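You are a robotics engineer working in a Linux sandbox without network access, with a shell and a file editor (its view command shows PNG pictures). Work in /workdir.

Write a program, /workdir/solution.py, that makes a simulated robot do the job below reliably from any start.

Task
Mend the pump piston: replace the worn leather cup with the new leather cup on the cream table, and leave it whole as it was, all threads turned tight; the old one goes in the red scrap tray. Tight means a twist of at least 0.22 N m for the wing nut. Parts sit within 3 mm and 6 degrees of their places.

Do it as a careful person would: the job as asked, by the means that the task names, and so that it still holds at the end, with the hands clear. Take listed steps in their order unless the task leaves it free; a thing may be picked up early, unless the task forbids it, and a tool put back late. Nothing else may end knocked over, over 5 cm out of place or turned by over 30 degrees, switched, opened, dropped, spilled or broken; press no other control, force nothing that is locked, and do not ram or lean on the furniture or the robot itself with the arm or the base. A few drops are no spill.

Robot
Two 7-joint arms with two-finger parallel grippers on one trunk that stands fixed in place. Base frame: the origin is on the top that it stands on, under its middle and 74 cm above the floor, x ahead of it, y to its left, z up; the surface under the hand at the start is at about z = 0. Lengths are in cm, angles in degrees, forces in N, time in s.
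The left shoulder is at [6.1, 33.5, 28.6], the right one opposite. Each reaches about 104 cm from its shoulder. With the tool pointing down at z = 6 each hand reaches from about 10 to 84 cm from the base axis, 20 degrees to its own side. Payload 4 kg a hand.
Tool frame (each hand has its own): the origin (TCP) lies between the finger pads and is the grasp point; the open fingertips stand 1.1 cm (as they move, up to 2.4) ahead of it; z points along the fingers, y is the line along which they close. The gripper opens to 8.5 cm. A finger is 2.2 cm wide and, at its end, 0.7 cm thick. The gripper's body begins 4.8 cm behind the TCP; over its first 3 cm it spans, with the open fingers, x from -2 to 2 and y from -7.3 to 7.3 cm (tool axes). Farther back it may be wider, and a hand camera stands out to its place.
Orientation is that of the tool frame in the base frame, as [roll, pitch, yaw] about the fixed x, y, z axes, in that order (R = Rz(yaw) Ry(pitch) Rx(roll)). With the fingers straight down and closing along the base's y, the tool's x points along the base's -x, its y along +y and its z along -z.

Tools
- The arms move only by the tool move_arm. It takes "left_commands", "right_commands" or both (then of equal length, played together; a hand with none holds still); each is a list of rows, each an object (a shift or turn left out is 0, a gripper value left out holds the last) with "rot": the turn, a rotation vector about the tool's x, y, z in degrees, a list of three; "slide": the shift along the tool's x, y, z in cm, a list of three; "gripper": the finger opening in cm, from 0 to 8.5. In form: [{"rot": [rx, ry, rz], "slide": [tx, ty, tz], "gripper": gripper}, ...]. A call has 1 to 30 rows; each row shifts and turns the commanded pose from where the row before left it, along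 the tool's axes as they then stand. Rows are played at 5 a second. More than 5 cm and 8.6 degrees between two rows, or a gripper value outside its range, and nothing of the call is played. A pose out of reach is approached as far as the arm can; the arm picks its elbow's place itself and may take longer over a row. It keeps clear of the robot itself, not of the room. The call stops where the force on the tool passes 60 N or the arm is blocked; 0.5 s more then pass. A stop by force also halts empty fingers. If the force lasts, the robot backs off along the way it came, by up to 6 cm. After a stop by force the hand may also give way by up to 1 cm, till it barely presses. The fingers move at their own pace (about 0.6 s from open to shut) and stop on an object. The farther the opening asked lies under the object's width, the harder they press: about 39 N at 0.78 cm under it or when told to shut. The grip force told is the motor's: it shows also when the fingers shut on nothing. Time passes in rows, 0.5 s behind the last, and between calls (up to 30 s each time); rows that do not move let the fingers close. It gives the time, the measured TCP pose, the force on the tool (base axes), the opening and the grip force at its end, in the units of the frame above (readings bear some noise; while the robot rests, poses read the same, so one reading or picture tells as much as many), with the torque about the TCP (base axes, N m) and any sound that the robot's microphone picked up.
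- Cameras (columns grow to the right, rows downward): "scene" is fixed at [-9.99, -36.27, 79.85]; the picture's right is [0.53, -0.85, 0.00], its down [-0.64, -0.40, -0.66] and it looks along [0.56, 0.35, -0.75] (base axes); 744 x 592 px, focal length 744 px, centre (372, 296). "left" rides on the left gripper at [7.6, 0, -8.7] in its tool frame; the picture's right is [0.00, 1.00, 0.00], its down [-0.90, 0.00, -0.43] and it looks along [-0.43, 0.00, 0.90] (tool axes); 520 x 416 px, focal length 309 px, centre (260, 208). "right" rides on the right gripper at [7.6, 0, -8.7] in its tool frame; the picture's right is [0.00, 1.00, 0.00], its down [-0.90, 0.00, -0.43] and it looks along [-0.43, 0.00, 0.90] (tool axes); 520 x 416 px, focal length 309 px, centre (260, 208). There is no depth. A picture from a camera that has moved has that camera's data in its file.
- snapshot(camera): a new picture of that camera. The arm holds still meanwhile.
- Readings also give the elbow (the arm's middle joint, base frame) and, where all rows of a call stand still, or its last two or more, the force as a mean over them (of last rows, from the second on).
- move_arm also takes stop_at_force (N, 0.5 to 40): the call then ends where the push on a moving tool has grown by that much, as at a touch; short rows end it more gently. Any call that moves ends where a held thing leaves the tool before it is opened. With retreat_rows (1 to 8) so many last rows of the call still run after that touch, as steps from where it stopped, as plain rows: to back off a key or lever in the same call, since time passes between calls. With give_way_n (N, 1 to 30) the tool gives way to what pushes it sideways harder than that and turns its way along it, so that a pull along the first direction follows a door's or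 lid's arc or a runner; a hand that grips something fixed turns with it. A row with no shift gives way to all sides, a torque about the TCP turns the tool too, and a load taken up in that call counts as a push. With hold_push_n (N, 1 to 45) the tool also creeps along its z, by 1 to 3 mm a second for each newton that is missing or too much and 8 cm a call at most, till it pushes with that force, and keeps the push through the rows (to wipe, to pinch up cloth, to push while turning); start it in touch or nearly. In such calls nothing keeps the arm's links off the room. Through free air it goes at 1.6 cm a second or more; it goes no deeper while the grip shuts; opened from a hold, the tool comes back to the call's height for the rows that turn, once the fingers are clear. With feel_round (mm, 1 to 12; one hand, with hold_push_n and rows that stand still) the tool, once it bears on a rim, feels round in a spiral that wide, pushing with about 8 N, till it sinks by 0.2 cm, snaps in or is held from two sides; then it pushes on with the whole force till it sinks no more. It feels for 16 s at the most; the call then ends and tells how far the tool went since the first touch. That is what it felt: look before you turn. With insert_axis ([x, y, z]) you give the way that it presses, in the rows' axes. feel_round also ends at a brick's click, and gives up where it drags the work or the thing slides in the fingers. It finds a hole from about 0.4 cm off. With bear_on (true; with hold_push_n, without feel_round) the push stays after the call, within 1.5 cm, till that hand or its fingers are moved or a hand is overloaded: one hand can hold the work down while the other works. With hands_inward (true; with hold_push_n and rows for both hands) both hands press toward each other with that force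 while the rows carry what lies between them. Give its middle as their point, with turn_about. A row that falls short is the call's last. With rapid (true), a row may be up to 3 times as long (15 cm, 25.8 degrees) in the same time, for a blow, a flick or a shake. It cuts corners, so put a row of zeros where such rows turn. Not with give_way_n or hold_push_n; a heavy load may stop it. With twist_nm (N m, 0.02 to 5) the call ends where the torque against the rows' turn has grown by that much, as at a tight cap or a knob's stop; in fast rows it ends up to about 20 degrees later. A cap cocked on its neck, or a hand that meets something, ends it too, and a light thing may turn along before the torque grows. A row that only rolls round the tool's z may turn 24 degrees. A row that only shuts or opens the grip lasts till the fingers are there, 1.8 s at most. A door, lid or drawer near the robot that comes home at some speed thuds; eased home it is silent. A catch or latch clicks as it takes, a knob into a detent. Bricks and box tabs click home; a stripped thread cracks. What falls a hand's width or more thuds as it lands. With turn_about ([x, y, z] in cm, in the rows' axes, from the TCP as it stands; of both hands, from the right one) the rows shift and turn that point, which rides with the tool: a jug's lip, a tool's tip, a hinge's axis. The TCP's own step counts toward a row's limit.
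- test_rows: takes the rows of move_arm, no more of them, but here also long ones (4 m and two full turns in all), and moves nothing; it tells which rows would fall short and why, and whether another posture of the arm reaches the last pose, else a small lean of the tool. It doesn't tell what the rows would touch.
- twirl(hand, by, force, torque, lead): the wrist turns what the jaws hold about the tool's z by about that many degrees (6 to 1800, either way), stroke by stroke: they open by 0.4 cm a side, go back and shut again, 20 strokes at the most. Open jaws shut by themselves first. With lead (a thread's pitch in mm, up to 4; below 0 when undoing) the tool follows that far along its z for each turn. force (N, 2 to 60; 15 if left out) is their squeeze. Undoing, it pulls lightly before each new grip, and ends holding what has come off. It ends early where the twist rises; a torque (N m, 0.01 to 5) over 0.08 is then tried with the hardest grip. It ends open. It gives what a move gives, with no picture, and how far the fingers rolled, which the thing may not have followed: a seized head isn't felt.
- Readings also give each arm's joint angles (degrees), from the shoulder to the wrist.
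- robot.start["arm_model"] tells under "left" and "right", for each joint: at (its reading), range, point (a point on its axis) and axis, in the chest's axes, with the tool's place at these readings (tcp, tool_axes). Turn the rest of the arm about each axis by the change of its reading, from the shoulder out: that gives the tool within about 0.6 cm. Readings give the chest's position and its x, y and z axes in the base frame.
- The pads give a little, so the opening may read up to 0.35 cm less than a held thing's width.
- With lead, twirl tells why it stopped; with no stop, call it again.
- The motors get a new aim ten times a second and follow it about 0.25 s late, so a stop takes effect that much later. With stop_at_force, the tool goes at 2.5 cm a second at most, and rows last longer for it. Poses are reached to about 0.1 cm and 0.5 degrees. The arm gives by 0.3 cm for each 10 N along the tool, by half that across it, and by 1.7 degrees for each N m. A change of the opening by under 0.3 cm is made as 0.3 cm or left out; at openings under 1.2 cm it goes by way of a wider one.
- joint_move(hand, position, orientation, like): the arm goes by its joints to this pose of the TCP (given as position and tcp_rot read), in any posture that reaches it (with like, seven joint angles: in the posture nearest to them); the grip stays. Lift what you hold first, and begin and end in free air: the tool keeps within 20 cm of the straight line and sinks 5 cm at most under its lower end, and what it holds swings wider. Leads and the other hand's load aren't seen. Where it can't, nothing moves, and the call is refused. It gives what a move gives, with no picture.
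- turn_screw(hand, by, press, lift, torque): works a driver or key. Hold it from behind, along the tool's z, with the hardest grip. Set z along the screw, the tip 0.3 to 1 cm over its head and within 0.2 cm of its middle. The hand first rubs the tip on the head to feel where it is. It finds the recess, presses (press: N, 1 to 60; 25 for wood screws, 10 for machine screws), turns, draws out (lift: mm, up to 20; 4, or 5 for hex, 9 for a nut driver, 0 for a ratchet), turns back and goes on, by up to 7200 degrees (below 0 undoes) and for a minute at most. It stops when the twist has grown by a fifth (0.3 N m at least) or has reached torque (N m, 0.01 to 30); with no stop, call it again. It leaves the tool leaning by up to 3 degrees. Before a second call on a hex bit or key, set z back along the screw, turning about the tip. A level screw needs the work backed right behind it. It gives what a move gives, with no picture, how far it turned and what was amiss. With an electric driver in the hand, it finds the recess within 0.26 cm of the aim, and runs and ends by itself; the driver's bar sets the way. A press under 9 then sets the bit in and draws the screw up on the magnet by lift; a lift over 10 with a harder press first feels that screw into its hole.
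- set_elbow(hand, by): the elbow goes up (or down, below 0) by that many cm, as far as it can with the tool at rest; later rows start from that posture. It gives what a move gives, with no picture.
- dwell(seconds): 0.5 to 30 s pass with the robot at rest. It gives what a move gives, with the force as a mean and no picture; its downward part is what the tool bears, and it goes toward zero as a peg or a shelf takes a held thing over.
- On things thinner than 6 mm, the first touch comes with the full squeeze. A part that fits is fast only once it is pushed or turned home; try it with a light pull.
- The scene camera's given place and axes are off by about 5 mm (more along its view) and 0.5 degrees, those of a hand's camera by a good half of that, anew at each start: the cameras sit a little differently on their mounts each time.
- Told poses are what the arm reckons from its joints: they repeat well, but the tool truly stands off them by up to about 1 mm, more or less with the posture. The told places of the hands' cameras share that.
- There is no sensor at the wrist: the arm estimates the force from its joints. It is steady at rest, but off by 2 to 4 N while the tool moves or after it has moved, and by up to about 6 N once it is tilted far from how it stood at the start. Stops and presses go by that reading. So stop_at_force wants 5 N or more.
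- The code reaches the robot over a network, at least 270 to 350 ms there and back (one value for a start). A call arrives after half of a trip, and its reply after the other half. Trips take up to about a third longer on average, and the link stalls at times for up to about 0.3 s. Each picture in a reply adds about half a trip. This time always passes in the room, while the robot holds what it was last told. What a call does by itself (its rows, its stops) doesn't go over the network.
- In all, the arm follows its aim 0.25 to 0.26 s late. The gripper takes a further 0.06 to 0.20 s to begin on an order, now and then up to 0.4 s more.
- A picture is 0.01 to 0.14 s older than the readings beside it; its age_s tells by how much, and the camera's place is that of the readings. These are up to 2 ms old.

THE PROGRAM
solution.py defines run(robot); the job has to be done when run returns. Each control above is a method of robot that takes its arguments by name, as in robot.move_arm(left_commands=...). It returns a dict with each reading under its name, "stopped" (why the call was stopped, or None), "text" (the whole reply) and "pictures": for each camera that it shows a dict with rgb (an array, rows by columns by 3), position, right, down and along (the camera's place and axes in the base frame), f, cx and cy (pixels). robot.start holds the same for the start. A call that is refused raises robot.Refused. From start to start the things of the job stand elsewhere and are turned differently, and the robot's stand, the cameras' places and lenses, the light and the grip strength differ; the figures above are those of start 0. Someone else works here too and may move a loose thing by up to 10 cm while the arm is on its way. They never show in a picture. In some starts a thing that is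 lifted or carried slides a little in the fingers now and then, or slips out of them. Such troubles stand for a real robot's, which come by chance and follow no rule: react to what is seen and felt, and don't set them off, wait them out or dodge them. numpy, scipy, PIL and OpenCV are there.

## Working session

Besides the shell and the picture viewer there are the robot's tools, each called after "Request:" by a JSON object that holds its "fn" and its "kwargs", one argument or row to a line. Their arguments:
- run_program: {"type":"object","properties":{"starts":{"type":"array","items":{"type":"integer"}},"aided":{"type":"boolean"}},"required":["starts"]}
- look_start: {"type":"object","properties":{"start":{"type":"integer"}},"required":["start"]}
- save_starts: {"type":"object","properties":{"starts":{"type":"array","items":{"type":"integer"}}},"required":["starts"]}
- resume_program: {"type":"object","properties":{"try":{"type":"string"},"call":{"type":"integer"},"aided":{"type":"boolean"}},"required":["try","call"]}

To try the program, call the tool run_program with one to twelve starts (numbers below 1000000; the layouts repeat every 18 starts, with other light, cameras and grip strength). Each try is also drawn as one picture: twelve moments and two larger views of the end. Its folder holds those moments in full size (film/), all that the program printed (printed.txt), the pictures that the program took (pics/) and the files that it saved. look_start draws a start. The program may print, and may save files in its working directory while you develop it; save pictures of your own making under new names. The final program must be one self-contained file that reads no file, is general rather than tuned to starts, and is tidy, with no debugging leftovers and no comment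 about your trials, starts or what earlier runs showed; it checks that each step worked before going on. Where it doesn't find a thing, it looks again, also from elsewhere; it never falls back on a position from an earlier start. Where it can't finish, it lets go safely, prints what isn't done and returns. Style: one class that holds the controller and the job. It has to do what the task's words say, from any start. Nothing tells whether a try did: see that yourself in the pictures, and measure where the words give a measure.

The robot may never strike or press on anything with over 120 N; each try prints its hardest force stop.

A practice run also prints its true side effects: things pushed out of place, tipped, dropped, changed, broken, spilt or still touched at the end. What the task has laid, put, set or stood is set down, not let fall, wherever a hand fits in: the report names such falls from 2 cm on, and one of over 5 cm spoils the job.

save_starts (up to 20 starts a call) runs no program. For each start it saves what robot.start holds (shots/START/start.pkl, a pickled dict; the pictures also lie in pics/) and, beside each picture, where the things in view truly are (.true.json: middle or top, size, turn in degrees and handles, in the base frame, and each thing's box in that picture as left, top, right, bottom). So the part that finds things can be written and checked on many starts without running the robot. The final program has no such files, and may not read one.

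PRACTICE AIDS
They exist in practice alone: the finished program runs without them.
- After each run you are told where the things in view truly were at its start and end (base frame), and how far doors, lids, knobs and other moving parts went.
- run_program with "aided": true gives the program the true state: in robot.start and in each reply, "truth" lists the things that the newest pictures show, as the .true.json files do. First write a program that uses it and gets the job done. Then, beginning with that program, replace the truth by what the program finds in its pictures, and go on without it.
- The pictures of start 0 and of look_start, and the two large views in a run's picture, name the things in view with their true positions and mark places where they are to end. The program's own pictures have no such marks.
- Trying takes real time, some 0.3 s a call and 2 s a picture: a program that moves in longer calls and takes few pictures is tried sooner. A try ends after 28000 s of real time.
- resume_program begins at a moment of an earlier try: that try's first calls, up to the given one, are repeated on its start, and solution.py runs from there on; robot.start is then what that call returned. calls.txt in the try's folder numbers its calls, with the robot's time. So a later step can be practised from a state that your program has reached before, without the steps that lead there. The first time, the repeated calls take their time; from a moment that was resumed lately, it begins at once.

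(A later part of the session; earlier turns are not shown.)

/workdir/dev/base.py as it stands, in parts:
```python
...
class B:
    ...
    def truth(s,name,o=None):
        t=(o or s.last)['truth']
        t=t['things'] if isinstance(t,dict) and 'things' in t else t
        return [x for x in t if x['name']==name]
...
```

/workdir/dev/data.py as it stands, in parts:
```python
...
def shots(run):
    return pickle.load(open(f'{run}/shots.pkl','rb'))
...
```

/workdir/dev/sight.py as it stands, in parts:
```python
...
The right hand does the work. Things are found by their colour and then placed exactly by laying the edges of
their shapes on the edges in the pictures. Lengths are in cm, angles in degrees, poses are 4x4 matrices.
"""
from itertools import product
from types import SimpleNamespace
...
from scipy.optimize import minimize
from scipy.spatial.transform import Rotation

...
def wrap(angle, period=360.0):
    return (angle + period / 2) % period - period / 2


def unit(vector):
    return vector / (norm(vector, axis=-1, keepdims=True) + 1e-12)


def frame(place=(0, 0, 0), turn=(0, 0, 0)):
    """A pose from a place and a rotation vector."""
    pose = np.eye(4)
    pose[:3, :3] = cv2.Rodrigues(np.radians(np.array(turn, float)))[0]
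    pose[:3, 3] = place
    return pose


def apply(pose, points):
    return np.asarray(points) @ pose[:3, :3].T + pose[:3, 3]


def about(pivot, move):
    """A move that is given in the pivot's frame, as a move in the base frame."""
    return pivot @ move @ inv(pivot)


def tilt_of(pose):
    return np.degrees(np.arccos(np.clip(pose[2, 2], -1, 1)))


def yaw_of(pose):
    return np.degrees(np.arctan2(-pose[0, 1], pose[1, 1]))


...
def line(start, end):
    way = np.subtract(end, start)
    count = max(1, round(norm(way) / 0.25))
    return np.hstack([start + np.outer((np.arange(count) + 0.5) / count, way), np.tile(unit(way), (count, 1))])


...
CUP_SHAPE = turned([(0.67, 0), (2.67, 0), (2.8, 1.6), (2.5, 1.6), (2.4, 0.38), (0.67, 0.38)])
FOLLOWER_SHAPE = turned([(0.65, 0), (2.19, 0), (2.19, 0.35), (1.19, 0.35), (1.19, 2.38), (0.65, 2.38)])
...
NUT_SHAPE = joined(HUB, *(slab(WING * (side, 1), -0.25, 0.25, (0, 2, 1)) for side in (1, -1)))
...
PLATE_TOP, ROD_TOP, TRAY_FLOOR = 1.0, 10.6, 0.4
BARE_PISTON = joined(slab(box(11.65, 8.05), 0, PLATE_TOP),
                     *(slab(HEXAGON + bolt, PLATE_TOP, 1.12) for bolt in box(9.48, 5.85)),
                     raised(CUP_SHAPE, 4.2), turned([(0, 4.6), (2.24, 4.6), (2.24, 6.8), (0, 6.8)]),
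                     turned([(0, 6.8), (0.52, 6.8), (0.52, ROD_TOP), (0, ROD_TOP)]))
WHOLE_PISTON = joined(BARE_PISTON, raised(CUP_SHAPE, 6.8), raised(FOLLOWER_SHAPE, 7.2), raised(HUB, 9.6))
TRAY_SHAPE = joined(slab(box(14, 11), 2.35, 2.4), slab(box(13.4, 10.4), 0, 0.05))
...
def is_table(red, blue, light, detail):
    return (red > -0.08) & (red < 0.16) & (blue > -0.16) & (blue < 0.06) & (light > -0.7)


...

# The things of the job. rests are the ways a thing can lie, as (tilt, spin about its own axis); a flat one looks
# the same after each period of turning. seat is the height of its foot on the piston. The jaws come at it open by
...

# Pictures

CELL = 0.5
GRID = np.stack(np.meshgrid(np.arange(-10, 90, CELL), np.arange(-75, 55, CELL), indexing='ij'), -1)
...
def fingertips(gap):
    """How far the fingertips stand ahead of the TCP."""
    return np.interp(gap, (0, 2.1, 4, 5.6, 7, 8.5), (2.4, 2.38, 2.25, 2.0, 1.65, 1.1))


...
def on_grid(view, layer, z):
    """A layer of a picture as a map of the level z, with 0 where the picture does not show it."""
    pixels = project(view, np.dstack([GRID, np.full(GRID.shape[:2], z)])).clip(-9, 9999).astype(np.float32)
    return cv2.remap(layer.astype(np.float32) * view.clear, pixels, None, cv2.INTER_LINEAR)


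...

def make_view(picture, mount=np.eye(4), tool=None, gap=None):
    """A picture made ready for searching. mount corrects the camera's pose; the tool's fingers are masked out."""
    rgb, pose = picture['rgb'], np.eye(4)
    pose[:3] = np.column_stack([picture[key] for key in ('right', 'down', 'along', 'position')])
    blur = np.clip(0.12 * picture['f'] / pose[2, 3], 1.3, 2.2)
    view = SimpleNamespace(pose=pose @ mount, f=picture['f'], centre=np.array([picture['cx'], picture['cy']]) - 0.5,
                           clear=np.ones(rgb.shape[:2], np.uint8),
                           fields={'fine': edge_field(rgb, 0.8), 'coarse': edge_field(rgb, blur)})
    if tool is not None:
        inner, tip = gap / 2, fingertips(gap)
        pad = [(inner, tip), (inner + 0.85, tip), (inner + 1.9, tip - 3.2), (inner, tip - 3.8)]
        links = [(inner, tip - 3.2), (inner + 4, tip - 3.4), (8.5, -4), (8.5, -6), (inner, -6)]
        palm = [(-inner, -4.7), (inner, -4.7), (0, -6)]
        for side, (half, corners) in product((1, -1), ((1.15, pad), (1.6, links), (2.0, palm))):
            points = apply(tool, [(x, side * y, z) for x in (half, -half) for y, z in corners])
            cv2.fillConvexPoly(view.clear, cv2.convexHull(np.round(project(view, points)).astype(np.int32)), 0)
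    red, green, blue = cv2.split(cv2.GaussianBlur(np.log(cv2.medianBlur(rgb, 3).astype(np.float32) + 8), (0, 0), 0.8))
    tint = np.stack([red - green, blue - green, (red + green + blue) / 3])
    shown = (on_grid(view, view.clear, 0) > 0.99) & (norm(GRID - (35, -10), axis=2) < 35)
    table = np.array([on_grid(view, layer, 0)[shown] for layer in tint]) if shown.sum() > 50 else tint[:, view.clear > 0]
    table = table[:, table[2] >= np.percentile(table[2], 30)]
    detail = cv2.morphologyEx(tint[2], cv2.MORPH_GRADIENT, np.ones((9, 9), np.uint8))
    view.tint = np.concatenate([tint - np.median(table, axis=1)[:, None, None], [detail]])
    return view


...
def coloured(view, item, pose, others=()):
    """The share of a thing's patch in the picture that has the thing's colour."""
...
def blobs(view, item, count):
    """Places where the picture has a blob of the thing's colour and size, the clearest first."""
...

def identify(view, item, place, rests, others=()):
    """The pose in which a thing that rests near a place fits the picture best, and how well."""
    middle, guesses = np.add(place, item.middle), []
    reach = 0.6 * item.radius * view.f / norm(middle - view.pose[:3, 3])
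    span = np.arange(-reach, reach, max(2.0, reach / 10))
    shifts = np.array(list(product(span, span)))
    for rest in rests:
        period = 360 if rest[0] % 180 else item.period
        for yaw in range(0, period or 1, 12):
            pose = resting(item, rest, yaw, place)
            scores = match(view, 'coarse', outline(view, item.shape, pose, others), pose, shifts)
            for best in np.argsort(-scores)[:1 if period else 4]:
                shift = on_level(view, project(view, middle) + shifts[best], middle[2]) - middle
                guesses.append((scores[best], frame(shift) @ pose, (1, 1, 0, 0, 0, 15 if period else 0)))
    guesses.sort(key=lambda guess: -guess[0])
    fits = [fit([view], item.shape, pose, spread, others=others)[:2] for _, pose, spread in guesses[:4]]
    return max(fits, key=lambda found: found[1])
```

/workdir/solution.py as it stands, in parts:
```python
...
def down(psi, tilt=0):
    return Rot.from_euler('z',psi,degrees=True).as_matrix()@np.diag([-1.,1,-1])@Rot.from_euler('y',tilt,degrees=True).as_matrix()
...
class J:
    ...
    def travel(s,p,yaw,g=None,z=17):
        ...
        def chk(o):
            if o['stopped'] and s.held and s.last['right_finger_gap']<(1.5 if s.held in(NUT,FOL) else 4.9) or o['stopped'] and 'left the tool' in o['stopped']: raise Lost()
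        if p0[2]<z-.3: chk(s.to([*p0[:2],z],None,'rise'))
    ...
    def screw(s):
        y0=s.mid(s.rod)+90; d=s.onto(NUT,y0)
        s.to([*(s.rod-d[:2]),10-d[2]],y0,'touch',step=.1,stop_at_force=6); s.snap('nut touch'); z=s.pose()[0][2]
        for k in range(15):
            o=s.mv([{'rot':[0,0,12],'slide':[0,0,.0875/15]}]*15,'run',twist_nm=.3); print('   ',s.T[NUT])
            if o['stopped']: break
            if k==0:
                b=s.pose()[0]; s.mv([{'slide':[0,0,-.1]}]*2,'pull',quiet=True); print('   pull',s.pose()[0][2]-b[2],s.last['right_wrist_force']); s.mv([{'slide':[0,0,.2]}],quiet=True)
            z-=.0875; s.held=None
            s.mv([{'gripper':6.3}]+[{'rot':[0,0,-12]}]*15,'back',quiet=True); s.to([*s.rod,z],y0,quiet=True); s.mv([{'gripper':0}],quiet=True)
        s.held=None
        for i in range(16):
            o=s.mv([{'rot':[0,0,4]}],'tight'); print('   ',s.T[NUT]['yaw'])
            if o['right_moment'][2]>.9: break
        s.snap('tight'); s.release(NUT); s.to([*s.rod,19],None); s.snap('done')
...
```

```bash
cd /workdir && python - <<'E'
s=open('dev/sight.py').read()
a=s.index("# The things of the job."); b=s.index("# Pictures")
s=s[:a]+'''# The things of the job. rests are the ways a thing can lie, as (tilt, spin about its own axis); standing, it looks
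# the same after each period of turning. share is the least part of it that shows its colour. seat is the height of
# its foot on the piston. The jaws come at it open by wide and shut to squeeze, with their tips so high over its foot.

def thing(name, shape, colour, radius, middle, period=0, rests=((0, 0),), share=0.5, **handling):
    return SimpleNamespace(name=name, shape=shape, colour=colour, radius=radius, middle=np.array([0, 0, middle]),
                           period=period, share=share, **handling,
                           rests=[frame(turn=(tilt, 0, 0)) @ frame(turn=(0, 0, spin)) for tilt, spin in rests])


CUP = dict(radius=2.8, middle=0.9, rests=((0, 0), (180, 0)), seat=6.8, wide=7.6, squeeze=4.8, tips=0.18)
PISTON = thing('piston', WHOLE_PISTON, is_green, 6.5, 1.0, period=180, share=0.3)
TRAY = thing('scrap tray', TRAY_SHAPE, is_red, 7.0, 1.2, period=180)
NEW_CUP = thing('new cup', CUP_SHAPE, is_tan, **CUP)
WORN_CUP = thing('worn cup', CUP_SHAPE, is_black, **CUP)
FOLLOWER = thing('follower', FOLLOWER_SHAPE, is_brass, 2.2, 0.6, rests=((0, 0), (116, 0), (180, 0)),
                 seat=7.2, wide=5.0, squeeze=0.0, tips=1.37)
NUT = thing('wing nut', NUT_SHAPE, is_steel, 2.65, 1.3, period=180, share=0.4,
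            rests=((0, 0), (129, 0), (180, 0), (90, 22), (90, -22)), seat=9.6, wide=4.5, squeeze=0.0, tips=0.24)
THINGS = (PISTON, TRAY, NEW_CUP, WORN_CUP, FOLLOWER, NUT)
THREAD_PITCH = 0.175


def middle_of(item, pose):
    return apply(pose, item.middle)


def foot_of(item, pose):
    """The height of a thing's lowest point."""
    return apply(pose, item.shape.edges[:, :3])[:, 2].min()


def resting(item, rest, yaw, place):
    """The pose of a thing that lies in the given way, turned by yaw, with its middle over a place on a surface."""
    pose = frame(turn=(0, 0, yaw)) @ rest
    return frame(np.subtract(place, (*middle_of(item, pose)[:2], foot_of(item, pose)))) @ pose


'''+s[b:]
s=s.replace("period = 360 if rest[0] % 180 else item.period","period = item.period if is_level(rest) else 360")
s=s.replace('''def yaw_of(pose):''','''def is_level(pose):
    return abs(pose[2, 2]) > 0.95


def at_height(pose, z):
    return frame((0, 0, z - pose[2, 3])) @ pose


def yaw_of(pose):''')
s=s.replace("from scipy.spatial.transform import Rotation","from scipy.spatial import cKDTree\nfrom scipy.spatial.transform import Rotation")
s=s.replace('''def make_view(picture, mount=np.eye(4), tool=None, gap=None):
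    """A picture made ready for searching. mount corrects the camera's pose; the tool's fingers are masked out."""
    rgb, pose = picture['rgb'], np.eye(4)
    pose[:3] = np.column_stack([picture[key] for key in ('right', 'down', 'along', 'position')])
''','''def camera_pose(picture):
    return np.vstack([np.column_stack([picture[key] for key in ('right', 'down', 'along', 'position')]), (0, 0, 0, 1)])


def make_view(picture, mount=np.eye(4), tool=None, gap=None):
    """A picture made ready for searching. mount corrects the camera's pose; the tool's fingers are masked out."""
    rgb, pose = picture['rgb'], camera_pose(picture)
''')
s=s.replace("def identify(view, item, place, rests, others=()):","def identify(view, item, place, others=()):").replace("    for rest in rests:\n","    for rest in item.rests:\n")
open('dev/sight.py','w').write(s)
E
cat > dev/hand.py <<'E'


# The hand

SHOULDERS = {'right': np.array([6.1, -33.5, 28.6]), 'left': np.array([6.1, 33.5, 28.6])}
WRIST = (0, 0, -31)
HIGH, CLEAR, LOW = 31.0, 16.5, 8.0  # TCP heights: over all that stands on the table, over the piston, over a part
OFF_ROD = ROD_TOP + 1.7
FAR_LEAN = 15
SEEN, SURE = 0.35, 0.45
TRIES = 8


def pointing(place, yaw, lean=0):
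    """A tool pose with the fingers down, or leaned toward the camera's side."""
    return frame(place, (0, 0, yaw)) @ frame(turn=(0, 180 + lean, 0))


def easy_yaw(place, hand='right'):
    """The yaw at which the last joint stands near its middle; the camera is then on the far side."""
    x, y, _ = place - SHOULDERS[hand]
    return np.degrees(np.arctan2(y, x)) - 180


def overlooking(place):
    """A tool pose that shows a place from high above."""
    way = (place - SHOULDERS['right']) * (1, 1, 0)
    return at_height(pointing(place - unit(way) * np.clip(norm(way) - 60, 0, 15), easy_yaw(place), 15), HIGH)


def hand_points(gap):
    """Points on the outside of the fingers, the gripper, its camera and the wrist, in the tool's frame."""
    tip, inner = fingertips(gap), gap / 2
    finger = [(1.1, inner + 0.8, tip), (1.4, inner + 2.2, tip - 3.3), (2, 6.1 + 0.14 * gap, -4.8), (2.5, 6, -9),
              (3.4, 3.4, -13), (3.4, 3.4, -33)]
    body = [(2, 0, -4.8), (3.8, 0, -8), (4.7, 0, -14), (4.7, 0, -33)]
    camera = [(6, 1.6, -7), (9.3, 1.6, -7.5), (9.3, 1.6, -11), (8, 4.7, -15)]
    chains = [np.multiply(chain, (x, y, 1)) for chain, sides in ((finger, (1, -1)), (body, (1, -1)), (camera, (1,)))
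              for x in sides for y in (1, -1)]
    return np.vstack([line(a, b)[::3, :3] for chain in chains for a, b in zip(chain, chain[1:])])


def grasp(item, pose, yaw, lean=0):
    """The tool pose that takes a part by its middle, with the fingertips just clear of what it stands on."""
    tool = pointing((0, 0, 0), yaw, lean)
    across, along = tool[:3, 0], tool[:3, 2]
    point = middle_of(item, pose) + 0.8 * across * across[2]
    tips = foot_of(item, pose) + (item.tips if tilt_of(pose) < 15 else 0.2) + 1.1 * abs(across[2])
    return frame(point + along * ((tips - point[2]) / along[2] - fingertips(item.squeeze + 0.4))) @ tool


def grasp_yaws(item, pose):
    """The yaws at which the jaws close squarely on a part."""
    if not is_level(pose):
        return np.degrees(np.arctan2(pose[1, 2], pose[0, 2])) + np.array([180, 0])
    if item.period:
        return yaw_of(pose) + np.array([0, 180]) + (0 if pose[2, 2] > 0 else 90)
    return np.arange(0, 360, 15)


def opening(item, pose):
    return item.wide if tilt_of(pose) < 15 else 2 * item.radius + 2


class PistonMender:
    """Moves the robot, keeps track of where things are, and does the job step by step."""

    def __init__(self, robot):
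        self.robot = robot
        self.tools = {}
        self.read(robot.start)
        self.camera = inv(self.tool) @ camera_pose(robot.start['pictures']['right'])
        self.mount = np.eye(4)
        self.places = {}
        self.table_votes = np.zeros(GRID.shape[:2])
        self.held = None
        self.in_hand = None
        self.lay_as = None

    # Moving

    @property
    def tool(self):
        return self.tools['right']

    @property
    def gap(self):
        return self.readings['right_finger_gap']

    @property
    def rod(self):
        return frame(self.places[PISTON.name][:3, 3])

    def read(self, reply):
        self.readings = reply
        for hand in SHOULDERS:
            turn = Rotation.from_euler('xyz', reply[f'{hand}_tcp_rot'], degrees=True).as_rotvec(degrees=True)
            self.tools[hand] = frame(reply[f'{hand}_position'], turn)

    def play(self, rows, hand='right', **options):
        """Play rows; tells whether they ran to their end."""
        for first in range(0, len(rows), 30):
            self.read(self.robot.move_arm(**{f'{hand}_commands': rows[first:first + 30]}, **options))
            if self.readings['stopped']:
                return False
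        return True

    def follow(self, poses, hand='right', gap=None, **options):
        moves = [inv(a) @ b for a, b in zip([self.tools[hand], *poses], poses)]
        rows = [{'slide': move[:3, 3].tolist(), 'rot': Rotation.from_matrix(move[:3, :3]).as_rotvec(True).tolist()}
                for move in moves]
        if gap is not None:
            rows[0]['gripper'] = gap
        return self.play(rows + [{}], hand, **options)

    def go(self, goal, step=4.0, hand='right', **options):
        """Move in a straight line, turning the way round that keeps the last joint within its range."""
        start = self.tools[hand]
        joint = self.readings[f'{hand}_joint angles'][6]
        here, there = (easy_yaw(pose[:3, 3], hand) for pose in (start, goal))
        turn = there - here + wrap(yaw_of(goal) - there) - joint - wrap(yaw_of(start) - here - joint)
        lean = Rotation.from_matrix((inv(start) @ frame(turn=(0, 0, -turn)) @ goal)[:3, :3]).as_rotvec(True)
        way = goal[:3, 3] - start[:3, 3]
        count = int(max(norm(way) / step, (abs(turn) + norm(lean)) / 8.4)) + 1
        return self.follow([about(frame(start[:3, 3]), frame(way * k, (0, 0, turn * k))) @ start @ frame(turn=lean * k)
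                            for k in np.arange(1, count + 1) / count], hand, **options)

    def settle(self, goal, **options):
        """Go to a pose and make up for what the arm falls short."""
        for _ in range(3):
            if not self.go(goal, **options):
                return False
            if norm(self.tool[:3, 3] - goal[:3, 3]) < 0.06:
                break
        return True

    def creep(self, goal, force, step):
        """Go to a pose slowly; tells whether it got there without a touch."""
        return self.go(goal, step, stop_at_force=force)

    def travel(self, goal, gap=None):
        """Go to a pose by rising, crossing over and sinking; tells whether the hand has kept what it held."""
        near = norm(goal[:2, 3] - self.tool[:2, 3]) < 2.5 and np.trace(goal[:3, :3].T @ self.tool[:3, :3]) > 2.85
        height = max(self.tool[2, 3], goal[2, 3], CLEAR)
        for pose in [goal] if near else [at_height(self.tool, height), at_height(goal, height), goal]:
            if pose is goal or not np.allclose(pose, self.tool, atol=0.25):
                done = self.go(pose, gap=gap if pose[2, 3] > CLEAR - 1 or pose is goal else None)
                if not done and self.held and not self.holding():
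                    return False
                if not done:
                    raise RuntimeError('something is in the way of the hand')
        return True

    def jaws(self, gap):
        self.play([{'gripper': gap}])

    def rater(self, gap, besides=None):
        """A function that rates a tool pose by the room round the hand and by the strain on the arm."""
        points, clutter, things = hand_points(gap), self.clutter_distances(), self.known_things(besides)

        def rate(tool):
            hand = apply(tool, points)
            room = min(things.query(hand, distance_upper_bound=4)[0].min(), 3,
                       map_coordinates(clutter, ((hand[hand[:, 2] < 24, :2] - GRID[0, 0]) / CELL).T, order=1).min() + 1)
            twist = abs(wrap(yaw_of(tool) - easy_yaw(tool[:3, 3])))
            stretch = norm(apply(tool, WRIST) - SHOULDERS['right'])
            return (room - twist / 100 - max(0, twist - 140) / 5 - max(0, stretch - 64) / 2
                    - abs(wrap(yaw_of(tool) - yaw_of(self.tool))) / 400)
        return rate

    # Seeing

    def look(self):
        picture = self.robot.snapshot(camera='right')['pictures']['right']
        self.tools['right'] = camera_pose(picture) @ inv(self.camera)
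        view = make_view(picture, self.mount, self.tool, self.gap)
        if self.tool[2, 3] > HIGH - 3:
            self.table_votes += on_grid(view, np.where(is_table(*view.tint), 1.0, -0.8), 0)
        return view

    def note(self, item, pose):
        self.places[item.name] = pose
        self.table_votes[norm(GRID - middle_of(item, pose)[:2], axis=2) < 1.3 * item.radius + 1.5] = 20

    def clutter_distances(self):
        """A map of how far it is to anything unknown that stands on the table, or to its edge."""
        return CELL * distance_transform_edt(gaussian_filter(1.0 * (self.table_votes > 0), 1.5) > 0.5)

    def known_things(self, besides=None):
        return cKDTree(np.vstack([apply(self.places[item.name], item.shape.edges[:, :3]) for item in THINGS
                                  if item.name in self.places and item is not besides]))

    def floor_at(self, place):
        for item, size, height in ((TRAY, (6.7, 5.2), TRAY_FLOOR), (PISTON, (5.8, 4.0), PLATE_TOP)):
            if item.name in self.places and all(abs(apply(inv(self.places[item.name]), (*place[:2], 0))[:2]) < size):
                return height
        return 0.0

    def free_spot(self, besides=None):
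        """A place on the open table, near the piston and in easy reach."""
        places = np.dstack([GRID, np.ones(GRID.shape[:2])])
        room = np.minimum(self.clutter_distances(), self.known_things(besides).query(places, distance_upper_bound=10)[0])
        worth = (np.minimum(room, 9) - abs(norm(GRID - self.rod[:2, 3], axis=2) - 15) / 5
                 - abs(norm(GRID - SHOULDERS['right'][:2], axis=2) - 44) / 12)
        return np.array([*GRID.reshape(-1, 2)[worth.argmax()], 0.0])

    def find(self, view, item):
        """Look for a thing on the table in one picture, first where it was last seen. Gives its pose, or None."""
        others = [(WHOLE_PISTON, self.places[PISTON.name])] if item is not PISTON else []
        if self.held:
            others.append((self.held.shape, self.tool @ self.in_hand))
        last = [middle_of(item, self.places[item.name])[:2]] if item.name in self.places else []
        found, best = None, SEEN
        for place in [*last, *blobs(view, item, 5)]:
            if (self.table_votes[norm(GRID - place, axis=2) < item.radius + 5] < 0).mean() > 0.65:
                continue
            floor = 0.0 if item is PISTON or item is TRAY else self.floor_at(place)
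            pose, score = identify(view, item, (*place, floor), others)
            if score > best and coloured(view, item, pose, others) > item.share:
                found, best = pose, score
            if best > SURE:
                break
        return found

    def other_views(self):
        yield make_view(self.robot.snapshot(camera='scene')['pictures']['scene'])
        centre = self.rod[:2, 3] if PISTON.name in self.places else np.array([38.0, -8.0])
        for offset, twists in zip(((0, 0), (16, 0), (0, -18), (-10, 0), (0, 16)), cycle(((120, 0, -120), (-60, 60)))):
            place = np.array([*centre + offset, HIGH])
            for twist in twists:
                self.travel(pointing(place, easy_yaw(place) + twist))
                yield self.look()

    def search(self, item, views=()):
        """Find a thing in the pictures at hand, or else look for it from many sides."""
        self.places.pop(item.name, None)
        for view in chain(views, self.other_views()):
            pose = self.find(view, item)
            if pose is not None:
                self.places[item.name] = pose
                return
        raise RuntimeError(f'the {item.name} is nowhere to be seen')

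    def locate(self, item, stance, levels=(HIGH, CLEAR, LOW), level=1):
        """Come down over a thing look by look, till it lies still where it is expected. Gives its pose."""
        for _ in range(3 * TRIES):
            if item.name not in self.places:
                self.search(item)
                level = 0
            expected = self.places[item.name]
            self.travel(at_height(stance(expected), levels[level]) if level else overlooking(expected[:3, 3]))
            pose = self.find(self.look(), item)
            if pose is None:
                if not level:
                    del self.places[item.name]
                level = max(level - 1, 0)
                continue
            self.note(item, pose)
            if norm(middle_of(item, pose) - middle_of(item, expected)) < levels[level] / 20:
                if level == len(levels) - 1:
                    return pose
                level += 1
        raise RuntimeError(f'the {item.name} cannot be made out')

    def on_rod(self, item):
        """Look at the piston from above. Gives the part's pose if it is the topmost on the rod, else None."""
        above = apply(self.rod, (0, 0, 17.5))
        self.travel(pointing(above, easy_yaw(above)), item.wide)
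        view, others = self.look(), [(BARE_PISTON, self.places[PISTON.name])]
        rises = np.arange(0, ROD_TOP - item.seat + 0.2, 0.2)
        starts = list(product(rises, range(0, 180, 6))) if item.period else rises[:, None]
        pose, score, _ = fit([view], item.shape, at_height(self.rod, item.seat), (0, 0, 3, 0, 0, 2 * item.period),
                             others=others, starts=starts)
        there = score > SEEN - 0.05 and coloured(view, item, pose, others) > item.share
        return pose if there else None

    def check_grip(self):
        """Measure how the held part sits between the fingers; tells whether it was seen there."""
        if not self.holding():
            return False
        item, view = self.held, self.look()
        squash = np.diag([1, self.gap / (2 * item.radius) if item.squeeze else 1, 1, 1])
        starts = product(np.arange(-0.9, 1, 0.15), (0,), np.arange(-0.6, 0.7, 0.3), range(-15, 16, 5),
                         *([range(-40, 41, 10)] if item.period else []))
        pose, score, _ = fit([view], item.shape, self.tool @ squash @ self.in_hand,
                             (0.2, 0.1, 0.1, 0, 1.5, 15 if item.period else 0),
                             self.tool @ frame(middle_of(item, self.in_hand)), starts=list(starts))
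        if score > SEEN - 0.05:
            self.in_hand = inv(self.tool @ squash) @ pose
        return score > SEEN - 0.05

    # Handling loose parts

    def holding(self):
        if self.held and self.gap < self.held.squeeze + 0.2:
            self.places[self.held.name] = resting(self.held, np.eye(4), 0, (*self.tool[:2, 3], 0))
            self.held = None
        return self.held is not None

    def held_foot(self):
        return foot_of(self.held, self.tool @ self.in_hand)

    def grip(self, item, pose):
        self.jaws(item.squeeze)
        self.held, self.lay_as, self.in_hand = item, pose, inv(self.tool) @ pose
        self.in_hand[1, 3] -= middle_of(item, self.in_hand)[1]
        self.places.pop(item.name, None)
        return self.holding()

    def release(self):
        item, self.held = self.held, None
        self.jaws(min(8.5, self.gap + 1.6))
        return item

    def pick(self, item, lean=0):
        """Take a part from the table; tells whether the hand holds it."""
        def stance(pose):
            tools = [grasp(item, pose, yaw, lean) for yaw in grasp_yaws(item, pose)]
            return max(tools, key=self.rater(opening(item, pose), item))

        self.jaws(item.wide)
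        pose = self.locate(item, stance)
        tool = stance(pose)
        self.travel(at_height(tool, LOW), opening(item, pose))
        self.settle(frame((0, 0, 3)) @ tool)
        self.creep(tool, 10, 0.5)
        seen = self.find(self.look(), item)
        there = seen is not None and norm(middle_of(item, seen) - middle_of(item, pose)) < 0.5
        if there and self.tool[2, 3] < tool[2, 3] + 0.5 and self.grip(item, pose):
            self.go(frame((0, 0, 2)) @ self.tool, 1.0)
            self.check_grip()
        if not self.holding():
            self.go(at_height(self.tool, LOW), 2.0, gap=opening(item, pose))
        return self.holding()

    def lay(self, place):
        """Set the held part down as it stood before; tells whether it is then seen lying there."""
        item = self.held
        poses = [resting(item, self.lay_as, yaw, place) for yaw in range(0, 360, 15)]
        rate = self.rater(self.gap + 1.6)
        pose = max(poses, key=lambda pose: rate(pose @ inv(self.in_hand)))
        if self.travel(frame((0, 0, 4)) @ pose @ inv(self.in_hand)):
            self.check_grip()
        if not self.holding():
            return False
        tool = pose @ inv(self.in_hand)
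        self.creep(frame((0, 0, 0.7)) @ tool, 10, 0.5)
        self.creep(frame((0, 0, -0.5)) @ tool, 6, 0.15)
        if not self.holding():
            return False
        self.release()
        self.places[item.name] = pose
        self.go(at_height(self.tool, 11))
        seen = self.find(self.look(), item)
        if seen is not None:
            self.note(item, seen)
        return seen is not None

    # Working on the rod

    def turn_nut(self, angle, **options):
        """Turn the hand about the rod as the thread leads; above 0 undoes."""
        count = int(abs(angle) / 8.4) + 1
        return self.follow([about(self.rod, frame((0, 0, THREAD_PITCH * part / 360), (0, 0, part))) @ self.tool
                            for part in angle * np.arange(1, count + 1) / count], **options)

    def nut_grasp(self, height, yaw):
        return grasp(NUT, at_height(self.rod, height), yaw)

    def regrip_nut(self, height, yaw):
        """Let go of the nut, turn back round its wings and take it again."""
        self.jaws(6.4)
        self.settle(self.nut_grasp(height, yaw), stop_at_force=20)
        self.jaws(NUT.squeeze)
        if self.gap < 1.5:
            raise RuntimeError('the fingers have missed the wing nut')

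    def nut_is_free(self):
        """Pull lightly: a nut that is still on the thread holds the hand down."""
        before = self.tool[2, 3]
        self.play([{'slide': [0, 0, -0.1]}] * 3)
        free = self.tool[2, 3] - before > 0.19
        if not free:
            self.play([{'slide': [0, 0, 0.3]}])
        return free

    def unscrew(self, pose):
        """Undo the nut by half turns till it comes off the thread, and keep hold of it."""
        first = easy_yaw(pose[:3, 3]) - 90
        yaw, height = first + wrap(yaw_of(pose) - first, 180) / 1, pose[2, 3]
        self.travel(at_height(self.nut_grasp(height, yaw), 15), 6.4)
        self.creep(self.nut_grasp(height, yaw), 10, 0.5)
        for _ in range(24):
            self.regrip_nut(height, yaw)
            stroke = min(180, first + 200 - yaw)
            self.turn_nut(stroke)
            height = min(height + THREAD_PITCH * stroke / 360, ROD_TOP)
            if self.nut_is_free():
                return self.grip(NUT, frame((0, 0, 0.3)) @ at_height(self.rod, height) @ frame(turn=(0, 0, yaw + stroke)))
            yaw += stroke - 180
        self.jaws(6.4)
        raise RuntimeError('the wing nut does not come off')

    def take_off(self, item, pose, lean=0):
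        """Take a part off the rod; tells whether the hand holds it clear of the rod."""
        if item is NUT:
            self.unscrew(pose)
        else:
            pose = at_height(pose, item.seat) if pose[2, 3] < item.seat + 0.3 else pose
            tool = grasp(item, pose, easy_yaw(pose[:3, 3]), lean)
            self.settle(at_height(tool, 14.5))
            self.creep(tool, 10, 0.5)
            self.settle(tool, stop_at_force=10)
            self.grip(item, pose)
        if self.holding():
            self.creep(frame((0, 0, OFF_ROD - self.held_foot())) @ self.tool, 15, 0.5)
        if self.holding() and self.held_foot() < ROD_TOP:
            self.creep(pose @ inv(self.in_hand), 10, 0.5)
            self.release()
        self.check_grip()
        return self.holding()

    def fetch(self, item, lean=0):
        """Take a part from the rod or from the table, wherever it is."""
        pose = None if item.name in self.places and item is NEW_CUP else self.on_rod(item)
        return self.pick(item, lean) if pose is None else self.take_off(item, pose, lean)

    def aim_at_rod(self, twist):
        """Hold the part upright just over the rod. Gives its pose there, or None if it is not seen in the hand."""
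        yaw = easy_yaw(self.rod[:3, 3]) + twist + yaw_of(self.tool @ self.in_hand) - yaw_of(self.tool)
        pose = at_height(self.rod, OFF_ROD) @ frame(turn=(0, 0, yaw))
        if not self.travel(pose @ inv(self.in_hand)) or not self.check_grip():
            return None
        pose = at_height(pose, ROD_TOP + 0.5) @ frame(turn=(0, 0, wrap(yaw_of(self.tool @ self.in_hand) - yaw)))
        return pose if self.settle(pose @ inv(self.in_hand), step=1.0, stop_at_force=10) else None

    def slide_on(self, item):
        """Slide the held part down the rod to its seat; tells whether it got there."""
        pose = self.aim_at_rod(0)
        if pose is None:
            return False
        seated = at_height(pose, item.seat - 0.5) @ inv(self.in_hand)
        self.creep(seated, 6, 0.15)
        for _ in range(3):
            if self.holding() and self.held_foot() > item.seat + 0.2:
                self.play([{}] * 5, hold_push_n=6, feel_round=5, insert_axis=(-self.tool[2, :3]).tolist())
        if self.holding() and self.held_foot() < item.seat + 0.5:
            self.release()
            return True
        return False

    def twist(self):
        return self.readings['right_moment'][2]

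    def pull_tight(self, idle):
        """Turn on in small steps while the nut resists; tells whether it bore well over the twist that is asked."""
        for step in range(24):
            self.turn_nut(-3)
            if self.twist() - idle > 0.65:
                loaded = self.twist()
                self.jaws(6.4)
                self.play([{}] * 2)
                if loaded - self.twist() > 0.4:
                    return True
                self.jaws(NUT.squeeze)
            if step >= 5 and self.twist() - idle < 0.25:
                break
        return False

    def screw_on(self):
        """Start the held nut on the thread and run it down by half turns; tells whether it came tight."""
        pose = self.aim_at_rod(90)
        if pose is None:
            return False
        self.creep(at_height(pose, ROD_TOP - 0.6) @ inv(self.in_hand), 6, 0.1)
        if not self.holding():
            return False
        height, wings = self.held_foot(), yaw_of(pose) - yaw_of(self.tool)
        self.turn_nut(-180)
        if not self.holding() or self.nut_is_free():
            return False
        self.held, idle = None, [self.twist()]
        easy = easy_yaw(pose[:3, 3])
        yaw = easy + 90 + wrap(yaw_of(self.tool) + wings - easy - 90, 180)
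        for _ in range(20):
            height = max(height - THREAD_PITCH / 2, NUT.seat)
            self.regrip_nut(height, yaw)
            while (left := wrap(yaw_of(self.tool) - easy) + 90) > 4:
                if self.turn_nut(-left, twist_nm=0.4):
                    idle.append(self.twist())
                    break
                if self.pull_tight(np.median(idle)):
                    return True
            yaw = yaw_of(self.tool) + 180
        self.jaws(6.4)
        return False

    # The steps of the job

    def survey(self):
        """Find the piston, correct the hand camera by it, map the free table and find the tray and the new cup."""
        parked = np.array([36.0, 20.0, 70.0])
        self.go(pointing(parked, easy_yaw(parked, 'left'), 35), hand='left', gap=2.0)
        self.search(PISTON, [make_view(picture) for picture in [self.robot.start['pictures']['scene']]])
        self.locate(PISTON, None, (HIGH,), 0)
        views = []
        for height, twists in ((HIGH, range(-150, 151, 60)), (18, (90, 0, -90))):
            above = apply(self.rod, (0, 0, height))
            for twist in twists:
                self.travel(pointing(above, easy_yaw(above) + twist))
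                views.append(self.look())
        pose, score, self.mount = fit(views[1:6:3] + views[6:], WHOLE_PISTON, self.places[PISTON.name],
                                      (1, 1, 0, 0, 0, 3, 0.3, 0.3, 0.3, 0.4, 0.4, 0.4),
                                      starts=[(x, y, 0, 0, 0, 0, 0, 0, 0) for x, y in product(np.arange(-0.6, 0.7, 0.2), repeat=2)])
        if score < SEEN:
            raise RuntimeError('the piston cannot be measured')
        self.note(PISTON, pose)
        for view in views:
            view.pose = view.pose @ self.mount
        for item in (TRAY, NEW_CUP):
            self.search(item, views)
            self.locate(item, None, (HIGH,), 0)

    def set_aside(self, item):
        for _ in range(TRIES):
            if self.fetch(item) and self.lay(self.free_spot()):
                return
        raise RuntimeError(f'the {item.name} could not be set aside')

    def scrap(self):
        for _ in range(TRIES):
            if self.fetch(WORN_CUP, FAR_LEAN):
                tray = self.locate(TRAY, lambda pose: overlooking(pose[:3, 3]), (HIGH, CLEAR))
                if self.holding() and self.lay(apply(tray, (0, 0, TRAY_FLOOR))) and self.is_scrapped():
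                    return
        raise RuntimeError('the worn cup could not be laid in the tray')

    def is_scrapped(self):
        return self.floor_at(middle_of(WORN_CUP, self.places[WORN_CUP.name])) == TRAY_FLOOR

    def refit(self, item):
        on_rod = None
        for _ in range(TRIES):
            if self.pick(item) if on_rod is None else self.take_off(item, on_rod):
                done = self.screw_on() if item is NUT else self.slide_on(item)
                if self.holding():
                    self.lay(self.free_spot())
                    on_rod = None
                    continue
                on_rod = self.on_rod(item)
                if done and on_rod is not None and on_rod[2, 3] < item.seat + 0.3:
                    self.places.pop(item.name, None)
                    return
        raise RuntimeError(f'the {item.name} could not be fitted')

    def withdraw(self):
        """Set down whatever the hand still holds and lift it clear."""
        if self.holding():
            self.lay(self.free_spot())
        self.go(at_height(self.tool, HIGH))

    def mend(self):
        steps = [('find the parts', self.survey),
                 ('take off the wing nut', lambda: self.set_aside(NUT)),
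                 ('take off the follower', lambda: self.set_aside(FOLLOWER)),
                 ('lay the worn cup in the tray', self.scrap),
                 ('fit the new cup', lambda: self.refit(NEW_CUP)),
                 ('fit the follower', lambda: self.refit(FOLLOWER)),
                 ('screw the wing nut tight', lambda: self.refit(NUT))]
        try:
            while steps:
                steps[0][1]()
                del steps[0]
            print('The piston is mended and the worn cup lies in the tray.')
        except (RuntimeError, self.robot.Refused) as trouble:
            print(f'Stopped, as {trouble}. Not done: {", ".join(name for name, _ in steps)}.')
        self.withdraw()


def run(robot):
    PistonMender(robot).mend()
E
sed -i 's/^from itertools import product/from itertools import chain, cycle, product/' dev/sight.py
cat > dev/debug.py <<'E'


# ---- development logging (not part of the final program)
import pickle as _pickle, time as _time, traceback as _tb
_LOG=open('log.txt','w'); _S=SimpleNamespace(depth=0,n=0,shots=[],truth={},me=None)
def _f(x):
    if isinstance(x,SimpleNamespace): return getattr(x,'name','view')
    if isinstance(x,np.ndarray) and x.shape==(4,4): return f'<{x[0,3]:.2f},{x[1,3]:.2f},{x[2,3]:.2f} y{yaw_of(x):.0f} t{tilt_of(x):.1f}>'
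    if isinstance(x,np.ndarray): return str(np.round(x,2).tolist()) if x.size<8 else 'arr'
    if isinstance(x,(tuple,list)): return '('+','.join(map(_f,x[:6]))+')'
    if isinstance(x,(float,np.floating)): return f'{x:.2f}'
    return 'fn' if callable(x) else str(x)
def _log(*a): print(' '*_S.depth+' '.join(map(str,a)),file=_LOG,flush=True)
def _wrap(name,fn,pre=True):
    def w(*a,**k):
        b=[x for x in a if not isinstance(x,PistonMender)]
        if pre: _log('>',name,*map(_f,b))
        _S.depth+=1
        try: r=fn(*a,**k)
        finally: _S.depth-=1
        if not pre or r is not None: _log('=',name,*([] if pre else [_f(x) for x in b[1:3]]),'->',_f(r))
        return r
    return w
class _Robot:
    def __init__(s,r): s.r=r; s.start=r.start; s.Refused=r.Refused
    def __getattr__(s,n):
        def call(**k):
            o=getattr(s.r,n)(**k); _S.n+=1
            for t in o.get('truth',[]):
                if 'centre' in t and not (t['name']=='leather cup' and abs(t['centre'][2]-5)<.15 and t['tilt']<3):
                    old=_S.truth.get(t['name']); _S.truth[t['name']]=t
                    if n=='snapshot' and t['name'] not in('leaflet','piston spacer') and getattr(_S,'shown',{}).get(t['name'])!=(t['centre'],t['yaw'],t['tilt']):
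                        _log('  T',t['name'],t['centre'],'y',t['yaw'],'t',t['tilt']); _S.shown={**getattr(_S,'shown',{}),t['name']:(t['centre'],t['yaw'],t['tilt'])}
            if n=='snapshot':
                m=_S.me; _S.shots.append(dict(n=_S.n,cam=k['camera'],pic=dict(o['pictures'][k['camera']]),gap=m.gap,mount=m.mount,camera=m.camera,places=dict(m.places),held=m.held and m.held.name,in_hand=m.in_hand,truth=dict(_S.truth)))
                _log(f'#{_S.n} snap',k['camera'])
            elif 'right_position' in o:
                h='left' if 'left_commands' in k else 'right'; rows=k.get(h+'_commands',[])
                ex=[l[:110] for l in o['text'].split('\n') if not l.startswith(('left_','right_','time','chest')) and 'joints allow' not in l]
                R=Rotation.from_euler('xyz',o[h+'_tcp_rot'],degrees=True).as_matrix()
                _log(f'#{_S.n}',n if n!='move_arm' else f'{h[0]}{len(rows)}',o['time'],o[h+'_position'],f'y{yaw_of(R):.0f} l{180-tilt_of(R):.0f}','F',o[h+'_wrist_force'],'Mz',o[h+'_moment'][2],'g',o[h+'_finger_gap'],o[h+'_gripper_force'],'j7',o[h+'_joint angles'][6],'el',[round(x) for x in o[h+'_elbow']],*[f'{a}={b}' for a,b in k.items() if 'commands' not in a and a!='insert_axis'],ex or '')
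            return o
        return call
for _n in 'search locate on_rod check_grip grip pick lay unscrew take_off aim_at_rod slide_on pull_tight screw_on survey set_aside scrap refit withdraw nut_is_free stand_up free_spot find'.split():
    if hasattr(PistonMender,_n): setattr(PistonMender,_n,_wrap(_n,getattr(PistonMender,_n)))
_fit=fit
def fit(*a,**k):
    r=_fit(*a,**k)
    if 'starts' in k: _log('= fit',_f(r),'in tool',_f(inv(_S.me.tool)@r[0]) if _S.me.held else '')
    return r
identify=_wrap('identify',identify,False); coloured=_wrap('coloured',coloured,False)
def _main(m): m.mend()
def run(robot):
    m=_S.me=PistonMender(_Robot(robot))
    try: _main(m)
    except Exception: _log(_tb.format_exc()); print(_tb.format_exc()[-600:])
    finally: _pickle.dump(dict(shots=_S.shots,votes=m.table_votes,places=m.places),open('dbg.pkl','wb'))
E
cat > dev/build.sh <<'E'
#!/bin/bash
# build.sh [debug [extra.py]]
cd /workdir
cat dev/sight.py dev/hand.py > solution.py
if [ "$1" = debug ]; then cat dev/debug.py $2 >> solution.py; fi
python -c "import ast;ast.parse(open('solution.py').read())" && wc -l solution.py
E
chmod +x dev/build.sh; dev/build.sh debug; python -c "import pyflakes" 2>&1; python -c "import scipy,cv2,numpy,sys;print(scipy.__version__,cv2.__version__,numpy.__version__,sys.version)"
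```

```text
1020 solution.py
Traceback (most recent call last):
  File "<string>", line 1, in <module>
    import pyflakes
ModuleNotFoundError: No module named 'pyflakes'
1.16.1 4.12.0 2.3.5 3.13.15 (main, Aug  5 2026, 12:25:43) [GCC 15.3.0]
```

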